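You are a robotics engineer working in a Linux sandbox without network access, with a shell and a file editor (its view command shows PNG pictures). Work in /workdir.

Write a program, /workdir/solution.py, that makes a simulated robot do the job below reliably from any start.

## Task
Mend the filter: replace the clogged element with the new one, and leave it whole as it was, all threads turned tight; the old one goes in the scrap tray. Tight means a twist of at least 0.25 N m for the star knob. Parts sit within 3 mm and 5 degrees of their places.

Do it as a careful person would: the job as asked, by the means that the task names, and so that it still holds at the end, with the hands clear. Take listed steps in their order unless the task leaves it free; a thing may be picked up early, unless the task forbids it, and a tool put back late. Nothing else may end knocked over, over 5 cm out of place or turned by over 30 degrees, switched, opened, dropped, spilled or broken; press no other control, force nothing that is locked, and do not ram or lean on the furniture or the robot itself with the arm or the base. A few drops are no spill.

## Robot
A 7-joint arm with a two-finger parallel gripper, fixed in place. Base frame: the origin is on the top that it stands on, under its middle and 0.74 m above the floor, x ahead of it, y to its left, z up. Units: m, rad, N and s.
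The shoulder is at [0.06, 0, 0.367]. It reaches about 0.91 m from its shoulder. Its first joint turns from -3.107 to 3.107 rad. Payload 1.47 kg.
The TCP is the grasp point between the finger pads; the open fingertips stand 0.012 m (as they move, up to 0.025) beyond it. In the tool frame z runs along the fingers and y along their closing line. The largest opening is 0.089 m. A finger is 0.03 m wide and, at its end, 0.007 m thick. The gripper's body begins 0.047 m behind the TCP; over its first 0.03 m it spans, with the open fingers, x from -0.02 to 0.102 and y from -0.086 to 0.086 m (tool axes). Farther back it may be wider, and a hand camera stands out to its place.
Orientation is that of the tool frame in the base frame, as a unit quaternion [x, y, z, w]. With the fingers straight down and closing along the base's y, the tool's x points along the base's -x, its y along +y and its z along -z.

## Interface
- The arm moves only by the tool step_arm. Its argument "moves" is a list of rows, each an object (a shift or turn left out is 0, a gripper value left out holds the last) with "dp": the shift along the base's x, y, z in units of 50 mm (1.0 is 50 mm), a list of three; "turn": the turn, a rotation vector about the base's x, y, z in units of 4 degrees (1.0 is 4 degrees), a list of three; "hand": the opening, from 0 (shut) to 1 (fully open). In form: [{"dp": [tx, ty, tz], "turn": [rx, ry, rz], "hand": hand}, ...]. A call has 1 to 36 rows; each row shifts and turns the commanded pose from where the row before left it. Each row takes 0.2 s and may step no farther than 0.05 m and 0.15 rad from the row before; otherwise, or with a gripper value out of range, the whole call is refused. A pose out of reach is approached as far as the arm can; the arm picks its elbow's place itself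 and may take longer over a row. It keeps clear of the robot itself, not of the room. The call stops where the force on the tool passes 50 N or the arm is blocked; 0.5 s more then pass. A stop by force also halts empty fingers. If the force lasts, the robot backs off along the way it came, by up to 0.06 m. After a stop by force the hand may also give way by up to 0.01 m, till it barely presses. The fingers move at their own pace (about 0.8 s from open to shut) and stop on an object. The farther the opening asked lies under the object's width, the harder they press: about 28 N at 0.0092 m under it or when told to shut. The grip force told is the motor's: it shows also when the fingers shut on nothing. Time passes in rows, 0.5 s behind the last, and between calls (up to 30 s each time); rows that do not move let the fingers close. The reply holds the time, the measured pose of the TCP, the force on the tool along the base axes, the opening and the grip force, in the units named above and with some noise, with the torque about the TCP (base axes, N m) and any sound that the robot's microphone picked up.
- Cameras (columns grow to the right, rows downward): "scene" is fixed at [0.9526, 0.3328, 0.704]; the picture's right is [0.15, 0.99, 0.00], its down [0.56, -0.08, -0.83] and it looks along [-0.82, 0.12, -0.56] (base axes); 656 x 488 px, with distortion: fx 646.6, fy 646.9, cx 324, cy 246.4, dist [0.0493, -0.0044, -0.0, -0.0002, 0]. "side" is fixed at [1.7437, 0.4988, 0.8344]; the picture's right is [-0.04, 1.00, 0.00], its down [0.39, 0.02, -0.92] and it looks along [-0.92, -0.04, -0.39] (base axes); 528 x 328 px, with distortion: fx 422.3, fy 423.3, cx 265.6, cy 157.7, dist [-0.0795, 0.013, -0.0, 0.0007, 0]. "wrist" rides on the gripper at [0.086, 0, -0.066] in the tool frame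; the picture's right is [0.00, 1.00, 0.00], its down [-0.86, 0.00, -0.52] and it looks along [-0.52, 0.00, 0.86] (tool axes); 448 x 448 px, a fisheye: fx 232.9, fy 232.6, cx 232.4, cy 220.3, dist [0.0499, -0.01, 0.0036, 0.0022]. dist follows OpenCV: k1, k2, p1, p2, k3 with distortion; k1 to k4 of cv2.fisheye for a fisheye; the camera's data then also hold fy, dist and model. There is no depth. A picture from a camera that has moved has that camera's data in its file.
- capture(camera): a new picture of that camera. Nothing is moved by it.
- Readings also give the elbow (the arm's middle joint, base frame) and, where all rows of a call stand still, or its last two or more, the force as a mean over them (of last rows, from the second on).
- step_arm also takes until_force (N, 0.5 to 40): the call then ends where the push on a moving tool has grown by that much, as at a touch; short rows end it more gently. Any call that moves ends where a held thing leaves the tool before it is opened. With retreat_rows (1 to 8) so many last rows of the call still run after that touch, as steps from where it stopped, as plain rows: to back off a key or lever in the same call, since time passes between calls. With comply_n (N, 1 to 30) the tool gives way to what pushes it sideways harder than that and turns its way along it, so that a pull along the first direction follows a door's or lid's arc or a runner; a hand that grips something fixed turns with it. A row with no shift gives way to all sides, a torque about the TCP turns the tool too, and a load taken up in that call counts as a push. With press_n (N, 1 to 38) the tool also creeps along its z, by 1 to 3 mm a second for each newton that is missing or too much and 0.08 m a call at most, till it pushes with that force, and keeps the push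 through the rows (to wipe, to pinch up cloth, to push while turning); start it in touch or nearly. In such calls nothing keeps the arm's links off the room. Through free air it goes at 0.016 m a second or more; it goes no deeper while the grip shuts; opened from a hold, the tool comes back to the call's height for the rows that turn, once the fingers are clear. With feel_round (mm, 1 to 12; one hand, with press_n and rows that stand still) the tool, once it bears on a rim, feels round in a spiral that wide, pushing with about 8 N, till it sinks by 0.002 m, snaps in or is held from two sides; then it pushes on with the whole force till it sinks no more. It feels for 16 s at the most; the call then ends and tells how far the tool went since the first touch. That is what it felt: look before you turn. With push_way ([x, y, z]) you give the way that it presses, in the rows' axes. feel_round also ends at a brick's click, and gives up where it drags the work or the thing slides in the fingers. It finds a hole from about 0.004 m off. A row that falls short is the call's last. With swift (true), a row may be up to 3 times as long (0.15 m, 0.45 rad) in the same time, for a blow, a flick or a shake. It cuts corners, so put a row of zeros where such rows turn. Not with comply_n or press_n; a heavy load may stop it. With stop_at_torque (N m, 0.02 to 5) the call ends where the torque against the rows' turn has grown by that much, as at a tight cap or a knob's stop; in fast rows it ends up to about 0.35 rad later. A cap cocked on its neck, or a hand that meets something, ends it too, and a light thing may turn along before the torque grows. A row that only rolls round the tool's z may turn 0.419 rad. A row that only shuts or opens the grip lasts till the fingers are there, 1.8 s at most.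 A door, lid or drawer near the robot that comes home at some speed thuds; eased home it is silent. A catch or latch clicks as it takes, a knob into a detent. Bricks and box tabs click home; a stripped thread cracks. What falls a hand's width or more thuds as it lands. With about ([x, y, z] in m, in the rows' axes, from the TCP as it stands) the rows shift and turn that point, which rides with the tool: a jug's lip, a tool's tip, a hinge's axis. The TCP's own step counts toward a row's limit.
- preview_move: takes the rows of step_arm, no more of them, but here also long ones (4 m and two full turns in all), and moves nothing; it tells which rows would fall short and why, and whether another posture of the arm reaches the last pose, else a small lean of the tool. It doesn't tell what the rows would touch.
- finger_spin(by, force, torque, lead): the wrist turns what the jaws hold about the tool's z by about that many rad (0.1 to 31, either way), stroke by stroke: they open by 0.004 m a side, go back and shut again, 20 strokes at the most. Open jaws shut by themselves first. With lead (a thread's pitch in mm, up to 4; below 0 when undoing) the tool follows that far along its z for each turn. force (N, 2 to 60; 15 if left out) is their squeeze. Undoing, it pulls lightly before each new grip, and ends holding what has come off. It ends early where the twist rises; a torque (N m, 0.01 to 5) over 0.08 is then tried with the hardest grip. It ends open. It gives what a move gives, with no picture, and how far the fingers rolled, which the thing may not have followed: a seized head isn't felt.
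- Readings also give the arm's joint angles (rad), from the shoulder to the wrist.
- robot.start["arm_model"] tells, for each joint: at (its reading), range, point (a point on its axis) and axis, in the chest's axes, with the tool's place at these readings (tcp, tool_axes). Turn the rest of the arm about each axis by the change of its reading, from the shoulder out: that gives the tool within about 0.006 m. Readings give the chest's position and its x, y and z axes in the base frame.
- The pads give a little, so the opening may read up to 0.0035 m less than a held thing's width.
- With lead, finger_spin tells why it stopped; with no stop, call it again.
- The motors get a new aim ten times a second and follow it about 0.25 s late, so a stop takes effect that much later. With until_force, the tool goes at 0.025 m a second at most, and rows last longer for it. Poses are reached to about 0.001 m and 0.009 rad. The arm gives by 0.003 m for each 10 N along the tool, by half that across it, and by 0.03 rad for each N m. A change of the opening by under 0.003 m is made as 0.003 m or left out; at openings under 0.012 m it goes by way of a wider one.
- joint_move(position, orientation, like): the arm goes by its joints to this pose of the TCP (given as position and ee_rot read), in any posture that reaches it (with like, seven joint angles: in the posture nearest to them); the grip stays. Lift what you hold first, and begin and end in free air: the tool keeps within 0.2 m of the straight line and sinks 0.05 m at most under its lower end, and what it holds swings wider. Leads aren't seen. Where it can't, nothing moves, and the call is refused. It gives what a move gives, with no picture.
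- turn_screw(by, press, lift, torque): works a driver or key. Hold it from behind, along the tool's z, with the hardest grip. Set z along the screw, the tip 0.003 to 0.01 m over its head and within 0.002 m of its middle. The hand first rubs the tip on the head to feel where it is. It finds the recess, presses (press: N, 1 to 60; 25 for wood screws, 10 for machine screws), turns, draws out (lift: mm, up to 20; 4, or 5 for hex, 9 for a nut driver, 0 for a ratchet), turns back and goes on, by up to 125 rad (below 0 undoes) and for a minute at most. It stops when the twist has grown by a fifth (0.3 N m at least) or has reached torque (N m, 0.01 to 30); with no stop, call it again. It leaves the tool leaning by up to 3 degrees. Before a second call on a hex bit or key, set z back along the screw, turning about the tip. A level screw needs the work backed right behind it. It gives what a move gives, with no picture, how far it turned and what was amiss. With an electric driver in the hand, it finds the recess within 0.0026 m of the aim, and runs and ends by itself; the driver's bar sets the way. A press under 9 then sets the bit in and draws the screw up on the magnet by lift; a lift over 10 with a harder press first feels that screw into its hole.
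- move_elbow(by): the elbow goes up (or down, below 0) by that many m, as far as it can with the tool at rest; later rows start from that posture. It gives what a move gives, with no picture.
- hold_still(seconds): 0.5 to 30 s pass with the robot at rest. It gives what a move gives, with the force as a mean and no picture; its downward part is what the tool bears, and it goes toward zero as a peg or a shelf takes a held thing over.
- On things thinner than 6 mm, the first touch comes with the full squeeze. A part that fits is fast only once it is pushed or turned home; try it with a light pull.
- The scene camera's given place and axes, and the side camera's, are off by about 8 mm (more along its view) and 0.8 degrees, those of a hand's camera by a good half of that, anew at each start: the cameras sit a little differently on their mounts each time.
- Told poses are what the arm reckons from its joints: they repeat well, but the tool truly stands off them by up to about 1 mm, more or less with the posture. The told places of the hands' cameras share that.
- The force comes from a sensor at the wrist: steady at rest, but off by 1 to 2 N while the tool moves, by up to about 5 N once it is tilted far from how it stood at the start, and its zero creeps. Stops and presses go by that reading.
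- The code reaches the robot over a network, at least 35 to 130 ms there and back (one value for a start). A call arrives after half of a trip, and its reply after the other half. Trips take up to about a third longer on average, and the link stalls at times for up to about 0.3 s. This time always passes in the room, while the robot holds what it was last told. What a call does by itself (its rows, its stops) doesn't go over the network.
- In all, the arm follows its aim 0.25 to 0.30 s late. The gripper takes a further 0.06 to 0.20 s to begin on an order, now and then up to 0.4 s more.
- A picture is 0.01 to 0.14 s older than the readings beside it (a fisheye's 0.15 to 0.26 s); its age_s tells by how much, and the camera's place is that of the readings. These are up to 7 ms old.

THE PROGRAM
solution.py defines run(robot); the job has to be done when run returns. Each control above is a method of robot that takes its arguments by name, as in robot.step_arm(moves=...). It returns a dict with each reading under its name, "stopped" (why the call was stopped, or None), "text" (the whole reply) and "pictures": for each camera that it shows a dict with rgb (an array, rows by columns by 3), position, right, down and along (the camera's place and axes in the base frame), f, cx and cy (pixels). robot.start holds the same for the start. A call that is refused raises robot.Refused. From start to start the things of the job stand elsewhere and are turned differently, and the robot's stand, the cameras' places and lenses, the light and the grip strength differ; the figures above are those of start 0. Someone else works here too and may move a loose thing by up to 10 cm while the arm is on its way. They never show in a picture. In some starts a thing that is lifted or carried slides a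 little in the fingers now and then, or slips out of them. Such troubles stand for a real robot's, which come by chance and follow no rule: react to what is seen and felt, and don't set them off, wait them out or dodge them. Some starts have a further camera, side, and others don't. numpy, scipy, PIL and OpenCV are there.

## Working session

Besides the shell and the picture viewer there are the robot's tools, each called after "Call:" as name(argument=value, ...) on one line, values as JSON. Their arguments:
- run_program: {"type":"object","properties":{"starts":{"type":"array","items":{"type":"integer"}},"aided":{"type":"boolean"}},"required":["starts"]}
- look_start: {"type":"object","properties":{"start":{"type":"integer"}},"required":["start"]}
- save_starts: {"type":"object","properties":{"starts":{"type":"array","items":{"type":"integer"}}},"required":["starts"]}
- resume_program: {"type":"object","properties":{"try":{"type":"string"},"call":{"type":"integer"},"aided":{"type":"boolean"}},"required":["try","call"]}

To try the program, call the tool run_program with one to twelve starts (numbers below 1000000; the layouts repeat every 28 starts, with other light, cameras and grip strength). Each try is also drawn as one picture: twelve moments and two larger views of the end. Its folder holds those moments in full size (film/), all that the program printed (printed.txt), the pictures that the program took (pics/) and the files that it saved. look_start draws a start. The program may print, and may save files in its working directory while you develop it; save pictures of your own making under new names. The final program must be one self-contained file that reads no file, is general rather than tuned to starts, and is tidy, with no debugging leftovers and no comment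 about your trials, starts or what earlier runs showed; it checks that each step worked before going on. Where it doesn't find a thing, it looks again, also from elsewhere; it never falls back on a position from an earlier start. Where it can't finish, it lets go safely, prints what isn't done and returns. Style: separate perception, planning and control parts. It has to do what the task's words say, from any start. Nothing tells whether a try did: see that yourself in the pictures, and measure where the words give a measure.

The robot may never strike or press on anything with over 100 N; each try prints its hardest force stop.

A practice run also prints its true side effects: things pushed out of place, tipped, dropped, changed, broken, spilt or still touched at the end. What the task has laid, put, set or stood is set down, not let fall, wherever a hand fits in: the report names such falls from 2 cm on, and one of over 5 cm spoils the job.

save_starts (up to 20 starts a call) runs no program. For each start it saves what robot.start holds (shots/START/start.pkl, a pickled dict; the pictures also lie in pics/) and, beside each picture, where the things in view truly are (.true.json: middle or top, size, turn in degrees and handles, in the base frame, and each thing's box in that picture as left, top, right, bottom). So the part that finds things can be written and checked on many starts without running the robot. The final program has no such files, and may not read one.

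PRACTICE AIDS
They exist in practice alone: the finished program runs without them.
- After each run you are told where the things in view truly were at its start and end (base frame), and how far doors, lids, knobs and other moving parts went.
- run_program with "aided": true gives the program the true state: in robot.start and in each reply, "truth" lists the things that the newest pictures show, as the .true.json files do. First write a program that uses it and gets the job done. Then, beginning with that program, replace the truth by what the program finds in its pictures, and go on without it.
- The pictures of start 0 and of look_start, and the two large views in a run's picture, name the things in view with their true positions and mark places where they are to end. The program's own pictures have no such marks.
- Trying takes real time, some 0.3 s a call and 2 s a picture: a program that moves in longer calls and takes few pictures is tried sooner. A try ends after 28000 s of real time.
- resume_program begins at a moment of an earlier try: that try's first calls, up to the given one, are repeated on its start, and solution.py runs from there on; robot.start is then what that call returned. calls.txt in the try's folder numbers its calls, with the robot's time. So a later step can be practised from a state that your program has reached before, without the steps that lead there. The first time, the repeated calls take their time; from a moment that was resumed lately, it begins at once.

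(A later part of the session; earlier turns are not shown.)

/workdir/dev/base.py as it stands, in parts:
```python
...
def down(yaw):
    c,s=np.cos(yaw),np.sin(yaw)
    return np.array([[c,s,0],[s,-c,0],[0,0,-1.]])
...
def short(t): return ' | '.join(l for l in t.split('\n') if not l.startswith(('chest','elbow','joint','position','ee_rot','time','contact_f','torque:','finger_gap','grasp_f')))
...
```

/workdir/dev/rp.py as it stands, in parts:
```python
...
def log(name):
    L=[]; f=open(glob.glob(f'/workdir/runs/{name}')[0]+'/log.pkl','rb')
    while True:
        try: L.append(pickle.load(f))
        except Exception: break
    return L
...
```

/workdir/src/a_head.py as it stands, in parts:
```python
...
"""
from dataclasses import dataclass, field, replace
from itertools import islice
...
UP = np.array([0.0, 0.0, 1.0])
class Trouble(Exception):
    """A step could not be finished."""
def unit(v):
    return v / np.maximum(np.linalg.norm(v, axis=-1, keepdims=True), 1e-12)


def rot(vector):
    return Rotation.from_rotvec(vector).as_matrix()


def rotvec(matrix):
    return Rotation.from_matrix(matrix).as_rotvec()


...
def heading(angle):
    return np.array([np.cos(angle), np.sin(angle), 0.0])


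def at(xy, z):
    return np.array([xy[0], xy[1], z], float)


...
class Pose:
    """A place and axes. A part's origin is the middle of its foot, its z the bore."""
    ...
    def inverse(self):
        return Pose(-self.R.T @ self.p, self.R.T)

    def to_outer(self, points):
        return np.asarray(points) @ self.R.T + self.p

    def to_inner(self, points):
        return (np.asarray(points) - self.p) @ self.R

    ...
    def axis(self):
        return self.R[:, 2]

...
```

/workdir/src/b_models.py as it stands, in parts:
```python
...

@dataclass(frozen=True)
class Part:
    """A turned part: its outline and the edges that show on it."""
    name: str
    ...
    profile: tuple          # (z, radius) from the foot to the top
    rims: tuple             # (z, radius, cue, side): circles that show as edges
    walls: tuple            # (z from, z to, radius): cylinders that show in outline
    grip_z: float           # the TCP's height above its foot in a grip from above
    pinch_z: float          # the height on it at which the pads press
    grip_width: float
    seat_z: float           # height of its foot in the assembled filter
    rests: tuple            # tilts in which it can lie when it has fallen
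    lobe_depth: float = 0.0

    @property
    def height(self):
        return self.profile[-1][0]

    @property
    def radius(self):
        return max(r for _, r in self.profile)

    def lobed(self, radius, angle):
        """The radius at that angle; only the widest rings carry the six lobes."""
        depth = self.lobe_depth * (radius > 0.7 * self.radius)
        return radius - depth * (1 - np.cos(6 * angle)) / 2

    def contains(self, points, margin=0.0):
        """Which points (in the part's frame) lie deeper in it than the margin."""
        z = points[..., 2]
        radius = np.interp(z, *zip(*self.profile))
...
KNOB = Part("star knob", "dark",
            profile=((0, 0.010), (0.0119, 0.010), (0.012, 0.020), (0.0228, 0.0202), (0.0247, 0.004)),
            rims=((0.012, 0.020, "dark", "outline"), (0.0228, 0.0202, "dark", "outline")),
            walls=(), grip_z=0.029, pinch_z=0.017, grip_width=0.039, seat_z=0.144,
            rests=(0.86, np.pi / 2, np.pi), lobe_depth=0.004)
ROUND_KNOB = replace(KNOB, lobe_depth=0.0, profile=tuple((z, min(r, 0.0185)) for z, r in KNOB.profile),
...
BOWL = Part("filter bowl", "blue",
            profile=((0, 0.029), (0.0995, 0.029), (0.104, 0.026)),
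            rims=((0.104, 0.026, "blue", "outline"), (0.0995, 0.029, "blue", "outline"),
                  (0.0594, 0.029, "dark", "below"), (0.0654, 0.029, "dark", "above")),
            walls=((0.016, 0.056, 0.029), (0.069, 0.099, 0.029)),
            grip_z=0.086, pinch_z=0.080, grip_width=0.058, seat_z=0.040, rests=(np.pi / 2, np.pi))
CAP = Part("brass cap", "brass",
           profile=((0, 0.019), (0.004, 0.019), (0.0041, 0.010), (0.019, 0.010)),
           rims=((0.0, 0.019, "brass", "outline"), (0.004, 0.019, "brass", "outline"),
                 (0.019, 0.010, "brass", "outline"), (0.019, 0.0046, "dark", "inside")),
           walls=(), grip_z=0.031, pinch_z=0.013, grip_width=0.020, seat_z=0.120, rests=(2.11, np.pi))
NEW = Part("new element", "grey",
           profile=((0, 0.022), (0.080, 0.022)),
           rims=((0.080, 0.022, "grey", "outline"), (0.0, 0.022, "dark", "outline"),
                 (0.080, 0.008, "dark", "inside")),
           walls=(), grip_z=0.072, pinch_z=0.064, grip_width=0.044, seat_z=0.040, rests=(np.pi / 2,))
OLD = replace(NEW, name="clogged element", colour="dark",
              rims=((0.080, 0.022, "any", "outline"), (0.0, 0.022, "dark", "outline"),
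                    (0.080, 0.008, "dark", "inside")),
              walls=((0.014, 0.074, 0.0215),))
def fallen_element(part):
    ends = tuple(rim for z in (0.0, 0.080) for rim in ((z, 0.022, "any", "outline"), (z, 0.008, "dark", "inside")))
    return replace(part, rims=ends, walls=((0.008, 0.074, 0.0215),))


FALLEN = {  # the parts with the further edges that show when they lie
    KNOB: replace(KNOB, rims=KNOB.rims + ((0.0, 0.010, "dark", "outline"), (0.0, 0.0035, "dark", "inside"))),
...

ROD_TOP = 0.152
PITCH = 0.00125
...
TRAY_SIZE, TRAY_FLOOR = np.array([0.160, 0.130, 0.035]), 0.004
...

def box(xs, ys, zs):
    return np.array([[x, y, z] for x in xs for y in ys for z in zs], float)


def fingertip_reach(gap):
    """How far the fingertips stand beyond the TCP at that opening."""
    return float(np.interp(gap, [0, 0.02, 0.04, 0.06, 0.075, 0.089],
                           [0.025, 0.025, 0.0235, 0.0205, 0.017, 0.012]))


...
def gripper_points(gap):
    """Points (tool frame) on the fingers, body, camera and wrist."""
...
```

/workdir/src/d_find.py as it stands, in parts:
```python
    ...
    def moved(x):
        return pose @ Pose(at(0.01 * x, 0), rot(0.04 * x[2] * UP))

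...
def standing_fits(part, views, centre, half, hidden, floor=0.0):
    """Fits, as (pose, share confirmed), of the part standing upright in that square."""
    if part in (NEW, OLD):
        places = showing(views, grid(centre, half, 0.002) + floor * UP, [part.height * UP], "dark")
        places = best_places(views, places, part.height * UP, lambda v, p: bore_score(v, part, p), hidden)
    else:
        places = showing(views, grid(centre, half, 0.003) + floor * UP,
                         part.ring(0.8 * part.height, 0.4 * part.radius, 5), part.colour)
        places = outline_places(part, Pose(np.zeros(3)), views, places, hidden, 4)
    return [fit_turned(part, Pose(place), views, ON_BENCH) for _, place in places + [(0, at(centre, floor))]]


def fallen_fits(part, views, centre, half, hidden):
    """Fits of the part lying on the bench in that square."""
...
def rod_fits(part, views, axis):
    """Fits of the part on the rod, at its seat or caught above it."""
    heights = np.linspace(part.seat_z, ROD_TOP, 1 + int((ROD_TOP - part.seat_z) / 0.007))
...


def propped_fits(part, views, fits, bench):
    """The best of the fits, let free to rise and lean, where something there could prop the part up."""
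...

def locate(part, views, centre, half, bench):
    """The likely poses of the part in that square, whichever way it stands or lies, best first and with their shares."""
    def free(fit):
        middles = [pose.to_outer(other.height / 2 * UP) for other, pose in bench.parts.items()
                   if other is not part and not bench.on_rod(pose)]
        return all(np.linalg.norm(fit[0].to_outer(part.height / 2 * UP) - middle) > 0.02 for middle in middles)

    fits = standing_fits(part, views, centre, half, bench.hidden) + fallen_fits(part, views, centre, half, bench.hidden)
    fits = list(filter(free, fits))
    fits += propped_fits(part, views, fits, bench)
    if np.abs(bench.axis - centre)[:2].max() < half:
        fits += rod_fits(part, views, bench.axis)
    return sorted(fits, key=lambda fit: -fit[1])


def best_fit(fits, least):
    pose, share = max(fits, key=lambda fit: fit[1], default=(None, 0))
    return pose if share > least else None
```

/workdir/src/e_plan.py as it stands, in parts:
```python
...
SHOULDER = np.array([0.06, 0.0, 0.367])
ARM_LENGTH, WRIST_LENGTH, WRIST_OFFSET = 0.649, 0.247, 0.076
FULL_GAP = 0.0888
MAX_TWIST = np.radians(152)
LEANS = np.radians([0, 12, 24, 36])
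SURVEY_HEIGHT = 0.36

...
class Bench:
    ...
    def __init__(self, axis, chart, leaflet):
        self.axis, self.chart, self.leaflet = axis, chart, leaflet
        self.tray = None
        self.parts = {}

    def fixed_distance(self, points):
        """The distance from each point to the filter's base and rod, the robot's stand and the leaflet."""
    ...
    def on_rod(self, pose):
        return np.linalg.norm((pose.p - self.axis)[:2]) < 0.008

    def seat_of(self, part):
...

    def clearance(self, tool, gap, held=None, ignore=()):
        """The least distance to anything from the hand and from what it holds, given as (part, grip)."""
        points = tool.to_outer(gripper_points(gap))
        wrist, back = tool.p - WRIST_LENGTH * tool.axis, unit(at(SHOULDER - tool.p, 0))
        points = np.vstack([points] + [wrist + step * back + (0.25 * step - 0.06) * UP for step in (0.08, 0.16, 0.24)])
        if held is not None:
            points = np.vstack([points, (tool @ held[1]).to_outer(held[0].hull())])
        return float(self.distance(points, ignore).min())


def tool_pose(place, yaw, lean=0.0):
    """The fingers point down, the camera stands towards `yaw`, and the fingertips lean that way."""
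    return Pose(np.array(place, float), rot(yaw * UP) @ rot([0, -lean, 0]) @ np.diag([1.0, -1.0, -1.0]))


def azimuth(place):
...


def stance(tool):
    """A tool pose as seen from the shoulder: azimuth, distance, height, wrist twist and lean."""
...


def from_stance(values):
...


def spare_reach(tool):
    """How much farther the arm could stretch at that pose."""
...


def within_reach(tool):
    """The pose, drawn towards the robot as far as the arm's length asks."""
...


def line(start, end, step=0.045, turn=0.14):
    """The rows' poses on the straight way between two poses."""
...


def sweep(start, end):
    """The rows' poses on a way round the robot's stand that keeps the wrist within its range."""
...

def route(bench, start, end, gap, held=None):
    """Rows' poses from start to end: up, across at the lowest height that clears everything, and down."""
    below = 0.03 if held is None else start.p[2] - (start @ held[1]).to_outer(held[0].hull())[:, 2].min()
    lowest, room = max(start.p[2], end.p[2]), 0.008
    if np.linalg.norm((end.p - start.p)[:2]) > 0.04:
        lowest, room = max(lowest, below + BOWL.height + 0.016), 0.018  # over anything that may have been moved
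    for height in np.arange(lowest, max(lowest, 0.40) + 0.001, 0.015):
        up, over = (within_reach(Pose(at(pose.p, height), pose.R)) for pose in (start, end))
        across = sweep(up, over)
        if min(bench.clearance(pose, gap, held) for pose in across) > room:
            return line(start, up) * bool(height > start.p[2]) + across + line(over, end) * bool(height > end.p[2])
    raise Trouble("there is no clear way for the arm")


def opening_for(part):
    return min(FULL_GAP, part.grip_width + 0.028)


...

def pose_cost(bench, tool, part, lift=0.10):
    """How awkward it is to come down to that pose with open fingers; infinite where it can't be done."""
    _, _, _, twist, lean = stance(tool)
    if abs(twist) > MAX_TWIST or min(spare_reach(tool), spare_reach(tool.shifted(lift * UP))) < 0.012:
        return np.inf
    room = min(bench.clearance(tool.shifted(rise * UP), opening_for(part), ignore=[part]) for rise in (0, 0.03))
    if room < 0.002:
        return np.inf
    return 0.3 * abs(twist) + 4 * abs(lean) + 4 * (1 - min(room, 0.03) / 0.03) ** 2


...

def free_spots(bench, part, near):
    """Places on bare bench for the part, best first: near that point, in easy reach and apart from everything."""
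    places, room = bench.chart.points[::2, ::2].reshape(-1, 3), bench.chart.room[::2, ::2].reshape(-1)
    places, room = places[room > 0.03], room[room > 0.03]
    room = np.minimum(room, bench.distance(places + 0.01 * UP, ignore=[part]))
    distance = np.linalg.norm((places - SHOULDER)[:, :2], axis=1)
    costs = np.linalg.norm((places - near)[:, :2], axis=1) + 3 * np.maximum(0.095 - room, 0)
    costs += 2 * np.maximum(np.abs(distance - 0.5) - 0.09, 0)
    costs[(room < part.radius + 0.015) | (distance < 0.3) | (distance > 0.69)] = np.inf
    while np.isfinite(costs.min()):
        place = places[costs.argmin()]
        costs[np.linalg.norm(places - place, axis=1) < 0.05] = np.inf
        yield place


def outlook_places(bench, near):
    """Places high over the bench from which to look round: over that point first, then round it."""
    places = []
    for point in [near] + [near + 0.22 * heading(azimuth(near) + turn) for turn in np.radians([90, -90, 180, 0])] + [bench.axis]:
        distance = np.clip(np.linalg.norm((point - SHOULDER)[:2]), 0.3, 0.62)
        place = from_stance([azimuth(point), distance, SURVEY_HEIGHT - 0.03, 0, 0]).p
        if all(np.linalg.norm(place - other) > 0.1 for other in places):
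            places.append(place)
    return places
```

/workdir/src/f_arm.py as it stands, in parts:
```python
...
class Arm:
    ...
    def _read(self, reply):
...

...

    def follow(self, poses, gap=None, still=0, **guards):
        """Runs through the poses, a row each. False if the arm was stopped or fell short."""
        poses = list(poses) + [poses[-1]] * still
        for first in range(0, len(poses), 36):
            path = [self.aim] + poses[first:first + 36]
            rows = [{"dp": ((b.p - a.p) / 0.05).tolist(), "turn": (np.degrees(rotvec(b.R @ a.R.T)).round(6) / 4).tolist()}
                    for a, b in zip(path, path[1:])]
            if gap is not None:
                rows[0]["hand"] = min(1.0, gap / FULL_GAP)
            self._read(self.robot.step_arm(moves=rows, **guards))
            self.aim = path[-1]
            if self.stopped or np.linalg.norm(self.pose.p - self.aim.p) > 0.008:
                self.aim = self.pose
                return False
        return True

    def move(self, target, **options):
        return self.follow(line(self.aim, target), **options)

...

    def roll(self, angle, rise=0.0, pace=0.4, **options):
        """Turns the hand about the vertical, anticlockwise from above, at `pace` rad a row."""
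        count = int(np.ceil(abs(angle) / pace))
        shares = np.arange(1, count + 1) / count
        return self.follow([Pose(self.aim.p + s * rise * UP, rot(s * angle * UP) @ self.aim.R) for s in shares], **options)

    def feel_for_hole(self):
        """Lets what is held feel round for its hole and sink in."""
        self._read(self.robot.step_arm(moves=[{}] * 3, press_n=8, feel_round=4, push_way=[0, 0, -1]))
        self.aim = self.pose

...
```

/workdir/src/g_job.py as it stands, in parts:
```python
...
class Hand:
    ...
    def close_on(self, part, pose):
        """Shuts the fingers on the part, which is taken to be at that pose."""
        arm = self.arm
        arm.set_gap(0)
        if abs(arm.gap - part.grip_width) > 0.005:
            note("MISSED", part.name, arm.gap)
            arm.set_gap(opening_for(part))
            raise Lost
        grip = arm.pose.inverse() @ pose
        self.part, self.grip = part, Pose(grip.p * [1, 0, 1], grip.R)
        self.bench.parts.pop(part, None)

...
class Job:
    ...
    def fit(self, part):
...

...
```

```bash
cd /workdir && cp -r src src_v1 && python3 - <<'E'
def edit(p,*pairs):
    s=open(p).read()
    for a,b in pairs:
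        assert s.count(a)==1,(p,a,s.count(a))
        s=s.replace(a,b)
    open(p,'w').write(s)
def between(p,a,b,new):
    s=open(p).read(); i=s.index(a); j=s.index(b,i) if b else len(s)
    open(p,'w').write(s[:i]+new+s[j:])
edit('src/a_head.py',("from dataclasses","from contextlib import suppress\nfrom dataclasses"))
p='src/b_models.py'
edit(p,('''@dataclass(frozen=True)
class Part:
    """A turned part: its outline and the edges that show on it."""''','''@dataclass(frozen=True, eq=False)
class Part:
    """A turned part: its outline and the edges that show on it. Models of one name are one part."""'''),
('''    lobe_depth: float = 0.0

''','''    rights_itself: float    # a tilt from which it still falls back on its foot
    lobe_depth: float = 0.0

    def __eq__(self, other):
        return self.name == other.name

    def __hash__(self):
        return hash(self.name)

'''),
('''    def lobed(self''','''    @property
    def slide(self):
        """How far it can slide down in the fingers and still be held."""
        return self.height - self.grip_z + fingertip_reach(self.grip_width) - 0.004

    def middle(self, pose):
        return pose.to_outer(self.height / 2 * UP)

    def lobed(self'''),
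("np.pi), lobe_depth=0.004)","np.pi), rights_itself=0.2, lobe_depth=0.004)"),
("seat_z=0.040, rests=(np.pi / 2, np.pi))","seat_z=0.040,\n            rests=(np.pi / 2, np.pi), rights_itself=0.15)"),
("seat_z=0.120, rests=(2.11, np.pi))","seat_z=0.120,\n           rests=(2.11, np.pi), rights_itself=0.8)"),
("seat_z=0.040, rests=(np.pi / 2,))","seat_z=0.040,\n           rests=(np.pi / 2,), rights_itself=0.2)"))
between(p,'FALLEN = {','ROD_TOP =','''FALLEN = {  # the edges that show on each part when it lies, and where it is gripped then
    KNOB: replace(KNOB, grip_z=0.034,
                  rims=KNOB.rims + ((0.0, 0.010, "dark", "outline"), (0.0, 0.0035, "dark", "inside"))),
    BOWL: replace(BOWL, rims=BOWL.rims + ((0.0, 0.029, "blue", "outline"),)),
    CAP: replace(CAP, grip_z=0.019, pinch_z=0.002, grip_width=0.038),
    NEW: fallen_element(NEW),
    OLD: fallen_element(OLD)}
ELEMENTS = (NEW, OLD)

''')
p='src/d_find.py'
edit(p,("if part in (NEW, OLD):","if part in ELEMENTS:"))
between(p,'def locate(',None,'''def best_fit(fits, least):
    pose, share = max(fits, key=lambda fit: fit[1], default=(None, 0))
    return pose if share > least else None


def find_standing(part, views, centre, half, bench):
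    """The pose of the part where it stands upright in that square, or None."""
    return best_fit(standing_fits(part, views, centre, half, bench.hidden), 0.55)


def part_fits(part, views, centre, half, bench):
    """Fits of the part in that square, whichever way it stands or lies, but not where another part is."""
    others = [other.middle(pose) for other, pose in bench.parts.items() if other != part and not bench.on_rod(pose)]

    def apart(fits):
        return [fit for fit in fits if all(np.linalg.norm(part.middle(fit[0]) - other) > 0.02 for other in others)]

    fits = apart(standing_fits(part, views, centre, half, bench.hidden)
                 + fallen_fits(part, views, centre, half, bench.hidden))
    fits += apart(propped_fits(part, views, fits, bench))
    if np.abs(bench.axis - centre)[:2].max() < half:
        fits += rod_fits(part, views, bench.axis)
    return fits


def find_part(part, views, centre, half, bench):
    """The pose of the part in that square, or None."""
    pose = best_fit(part_fits(part, views, centre, half, bench), 0.55)
    return flipped(part, pose) if pose and part in ELEMENTS and pose.tilt > 2.5 else pose
''')
edit('src/b_models.py',('''def box(xs''','''def flipped(part, pose):
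    """The pose in which a part with like ends fills the same room the other way round."""
    return pose @ Pose(part.height * UP, np.diag([1.0, -1.0, -1.0]))


def box(xs'''))
p='src/e_plan.py'
edit(p,("        self.parts = {}\n","        self.parts = {}\n        self.failed_grips = []  # tool poses from which a part could not be seen or taken\n"),
("SURVEY_HEIGHT = 0.36","STEEP_LEANS = np.radians(np.arange(-35, 66, 5))\nSURVEY_HEIGHT = 0.36"),
('''        return np.linalg.norm((pose.p - self.axis)[:2]) < 0.008
''','''        """Whether a part at that pose has its bore round the rod, or over it."""
        return pose.tilt < 0.35 and np.linalg.norm((pose.to_outer((ROD_TOP - pose.p[2]) * UP) - self.axis)[:2]) < 0.012

    def in_tray(self, part):
        middle = self.tray.to_inner(part.middle(self.parts[part]))
        return bool((np.abs(middle[:2]) < TRAY_SIZE[:2] / 2 - 0.018).all() and middle[2] < part.height / 2 + 0.01)

    def room_round(self, part):
        return self.distance(self.parts[part].to_outer(part.hull()), ignore=[part]).min()

    def failures_at(self, tool, angle=np.pi):
        """How many grips have failed near that pose, turned from it by that angle at most."""
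        return sum(np.linalg.norm(other.p - tool.p) < 0.02 and np.linalg.norm(rotvec(other.R.T @ tool.R)) <= angle
                   for other in self.failed_grips)
'''))
between(p,'    def clearance(','def tool_pose','''
def hand_points(tool, gap, held=None):
    """Points on the hand, the forearm and what is held, given as (part, grip), also if that has slid."""
    back = unit(at(SHOULDER - tool.p, 0))
    knuckle = tool.p - WRIST_LENGTH * tool.axis + WRIST_OFFSET * unit(back - (back @ tool.axis) * tool.axis)
    points = [tool.to_outer(gripper_points(gap))]
    points += [knuckle + step * back + (0.25 * step - 0.05) * UP + side * np.cross(UP, back)
               for step in (0, 0.08, 0.16) for side in (-0.04, 0.04)]
    if held is not None:
        part, grip = held
        hull = (tool @ grip).to_outer(part.hull())
        points += [hull, hull - part.slide * UP]
    return np.vstack(points)


''')
between(p,'def route(','def opening_for','''def route(bench, start, end, gap, held=None):
    """Rows' poses from start to end: up, across at the lowest height that clears everything, and down."""
    lowest, room = max(start.p[2], end.p[2]), 0.006
    if np.linalg.norm((end.p - start.p)[:2]) > 0.04:
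        below = max(pose.p[2] - hand_points(pose, gap, held)[:, 2].min() for pose in (start, end))
        lowest, room = max(lowest, below + BOWL.height + 0.01), 0.015  # over anything that may have been moved
    for height in np.arange(lowest, max(lowest, 0.43) + 0.001, 0.015):
        up, over = (within_reach(Pose(at(pose.p, height), pose.R)) for pose in (start, end))
        across = sweep(up, over)
        points = np.vstack([hand_points(pose, gap, held) for pose in across])
        if min(bench.distance(points).min(), points[:, 2].min()) > room:
            return line(start, up) * bool(height > start.p[2]) + across + line(over, end) * bool(height > end.p[2])
    raise Trouble("there is no clear way for the arm")


''')
between(p,'def pose_cost(','def free_spots','''def clears_bench(tool, part):
    """Whether the hand, holding the part, stays off the bench top."""
    points = gripper_points(part.grip_width)
    return bool((tool.to_outer(points)[:, 2] > np.where(points[:, 2] > -0.02, 0.0015, 0.007)).all())


def pose_cost(bench, tool, part, gap=None):
    """How awkward it is to come down to that pose with open fingers; infinite where it can't be done."""
    _, distance, _, twist, lean = stance(tool)
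    cramped = distance - WRIST_LENGTH * np.sin(lean) * np.cos(twist) < 0.2
    stretched = min(spare_reach(tool), spare_reach(tool.shifted(0.10 * UP))) < 0.012
    if abs(twist) > MAX_TWIST or cramped or stretched or not clears_bench(tool, part):
        return np.inf
    points = hand_points(tool, gap or opening_for(part))
    room = bench.distance(np.vstack([points, points + 0.03 * UP]), ignore=[part]).min()
    if room < 0.002:
        return np.inf
    return 0.3 * abs(twist) + 4 * abs(lean) + 4 * (1 - min(room, 0.03) / 0.03) ** 2 + 3 * bench.failures_at(tool, 0.7)


def setting_pose(part, grip, place, yaw, tilt=0.0):
    """The tool's pose, with that yaw, in which a part held so rests on the place with that tilt."""
    upright = np.arctan2(grip.axis[0], -grip.axis[2])
    R = tool_pose(place, yaw, upright - np.sign(upright) * tilt).R
    lowest = (grip.to_outer(part.hull()) @ R.T)[:, 2].min()
    return Pose(place - at(R @ grip.p, lowest), R)


def foot_heading(pose):
    return np.arctan2(-pose.axis[1], -pose.axis[0])


def best_setting(bench, part, grip, places, tilt=0.0):
    """The cost and the tool's pose of the best way to set a held part down at one of the places.
    A part that is laid down has to be handy for the next grip."""
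    def cost(tool):
        total, pose = pose_cost(bench, tool, part), tool @ grip
        if tilt > part.rights_itself and np.isfinite(total):
            total += pose_cost(bench, grip_pose(part, pose, foot_heading(pose), min(0.6 * tilt, 0.95)), part)
        return total

    tools = [setting_pose(part, grip, place, azimuth(place) + twist, tilt)
             for place in places for twist in np.arange(-5, 6) * np.pi / 6]
    return min(((cost(tool), tool) for tool in tools), key=lambda item: item[0])


def grip_yaws(part, pose):
    """Yaws for a grip on a part that stands on one of its ends; the knob is taken across its flats."""
    if part.lobe_depth:
        return pose.yaw + np.pi / 12 + np.arange(12) * np.pi / 6
    return azimuth(pose.p) + np.arange(24) * np.pi / 12


def best_grip(bench, part, pose, goals=()):
    """The tool's pose for the best grip on a standing part that is to go to one of the goals."""
    options = []
    for lean in LEANS:
        tools = [grip_pose(part, pose, yaw, lean) for yaw in grip_yaws(part, pose)]
        onward = best_setting(bench, part, tools[0].inverse() @ pose, goals)[0] if len(goals) else 0.0
        options += [(min(onward, 50) + pose_cost(bench, tool, part), tool) for tool in tools]
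    cost, tool = min(options, key=lambda item: item[0])
    if not np.isfinite(cost):
        raise Trouble(f"the hand finds no room to take the {part.name}")
    return tool


def least_tilt(part, grip):
    """The least tilt at which a part held so can be let go on the bench, and the tool's lean there; or None."""
    for tilt in (0.0, part.rights_itself) + part.rests:
        tool = setting_pose(part, grip, np.zeros(3), 0.0, tilt)
        if clears_bench(tool, part):
            return tilt, stance(tool)[4]
    return None


def turning_grips(bench, part, lying):
    """Grips on a fallen part, best first, as (tool pose, the part's pose, the tilt to set it down with).
    The hand leans one way to take it and the other way to set it down, which turns it towards upright."""
    options = []
    for pose in [lying] + [flipped(part, lying)] * (part in ELEMENTS):
        yaws = grip_yaws(part, pose) if pose.tilt > 2.9 else foot_heading(pose) + np.array([0, np.pi])
        for tool in (grip_pose(part, pose, yaw, lean) for yaw in yaws for lean in STEEP_LEANS):
            grip = tool.inverse() @ pose
            setting = least_tilt(part, grip)
            if setting is None or grip.to_outer(part.hull())[:, 2].min() < -0.044:
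                continue
            tilt, lean = setting
            onward = 12 * tilt + 4 * abs(lean) + (stance(tool)[4] - 0.6) ** 2 + (lean + 0.2) ** 2
            spare = (opening_for(part) - part.grip_width) / 2
            for aside in (0, -spare, spare):  # off centre, a finger gets in beside a wall
                shifted = tool.shifted(aside * tool.R[:, 1])
                options.append((onward + pose_cost(bench, shifted, part) + 3 * bool(aside), shifted, pose, tilt))
    return [option[1:] for option in sorted(options, key=lambda item: item[0]) if np.isfinite(option[0])]


''')
edit(p,("def pose_cost(bench, tool, part, gap=None):","def pose_cost(bench, tool, part):"),("gap or opening_for(part))","opening_for(part))"))
between(p,'def outlook_places',None,'''def outlook_over(point):
    """The place high over the bench, in easy reach, from which to look round that point."""
    distance = np.clip(np.linalg.norm((point - SHOULDER)[:2]), 0.3, 0.62)
    return from_stance([azimuth(point), distance, SURVEY_HEIGHT - 0.03, 0, 0]).p


def outlook_places(bench, near):
    """Places from which to look round: over that point first, then round it."""
    around = [near + 0.22 * heading(azimuth(near) + turn) for turn in np.radians([90, -90, 180, 0])]
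    places = []
    for place in map(outlook_over, [near] + around + [bench.axis]):
        if all(np.linalg.norm(place - other) > 0.1 for other in places):
            places.append(place)
    return places
''')
p='src/f_arm.py'
between(p,'    def follow(','    def move(','''    @staticmethod
    def _rows(path):
        return [{"dp": ((b.p - a.p) / 0.05).tolist(), "turn": (np.degrees(rotvec(b.R @ a.R.T)).round(6) / 4).tolist()}
                for a, b in zip(path, path[1:])]

    def can_follow(self, poses):
        """Whether the arm would get through the poses; nothing is moved."""
        picked = np.unique(np.linspace(0, len(poses) - 1, 30).round().astype(int))
        with suppress(self.robot.Refused):
            reply = self.robot.preview_move(moves=self._rows([self.aim] + [poses[i] for i in picked]))
            return "fall short" not in reply["text"]
        return True

    def follow(self, poses, gap=None, still=0, **guards):
        """Runs through the poses, a row each. False if the arm was stopped or fell short."""
        poses = list(poses) + [poses[-1]] * still
        for first in range(0, len(poses), 36):
            path = [self.aim] + poses[first:first + 36]
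            rows = self._rows(path)
            if gap is not None:
                rows[0]["hand"] = min(1.0, gap / FULL_GAP)
            self._read(self.robot.step_arm(moves=rows, **guards))
            self.aim = path[-1]
            if self.stopped or np.linalg.norm(self.pose.p - self.aim.p) > 0.008:
                self.aim = self.pose
                return False
        return True

''')
between(p,'    def roll(','    def feel_for_hole','''    def roll(self, angle, shift=0 * UP, **options):
        """Turns the hand about the vertical, anticlockwise from above, and shifts it meanwhile."""
        count = int(np.ceil(abs(angle) / 0.4))
        poses = [Pose(self.aim.p + share * shift, rot(share * angle * UP) @ self.aim.R)
                 for share in np.arange(1, count + 1) / count]
        return self.follow(poses, **options)

''')
E
grep -h "until_force" -r runs/023_start112/calls.txt | head -2; python3 - <<'E'
exec(open('/workdir/dev/rp.py').read())
from collections import Counter
C=Counter()
for n in ('023_start113','023_start118'):
    for a,k,r in log(n):
        if not isinstance(r,str) and r.get('stopped'): C[r['stopped'][:170]]+=1
for k,v in C.items(): print(v,k)
E
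```

```text
6 stopped in row 4: the force on the tool changed by as much as was asked; the commanded pose now lies on the row's line, as far along as the tool got
11 stopped in row 3: the force on the tool changed by as much as was asked; the commanded pose now lies on the row's line, as far along as the tool got
5 stopped in row 11: the force on the tool changed by as much as was asked; the commanded pose now lies on the row's line, as far along as the tool got
1 stopped in row 6: the force on the tool changed by as much as was asked; the commanded pose now lies on the row's line, as far along as the tool got
5 stopped in row 12: the force on the tool changed by as much as was asked; the commanded pose now lies on the row's line, as far along as the tool got
4 stopped in row 9: the force on the tool changed by as much as was asked; the commanded pose now lies on the row's line, as far along as the tool got
3 stopped in row 8: the force on the tool changed by as much as was asked; the commanded pose now lies on the row's line, as far along as the tool got
1 stopped in row 9: the force on the tool passed its limit at 50 N (the readings are from after the stop); the commanded pose is now the measured one
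1 stopped in row 2: the torque grew by the amount asked; the commanded pose is now the measured one
1 the twist at the wrist rose to the torque asked for
1 stopped in row 13: the force on the tool changed by as much as was asked; the commanded pose now lies on the row's line, as far along as the tool got
1 stopped in row 5: the held thing left the tool; the commanded pose is now the measured one
```

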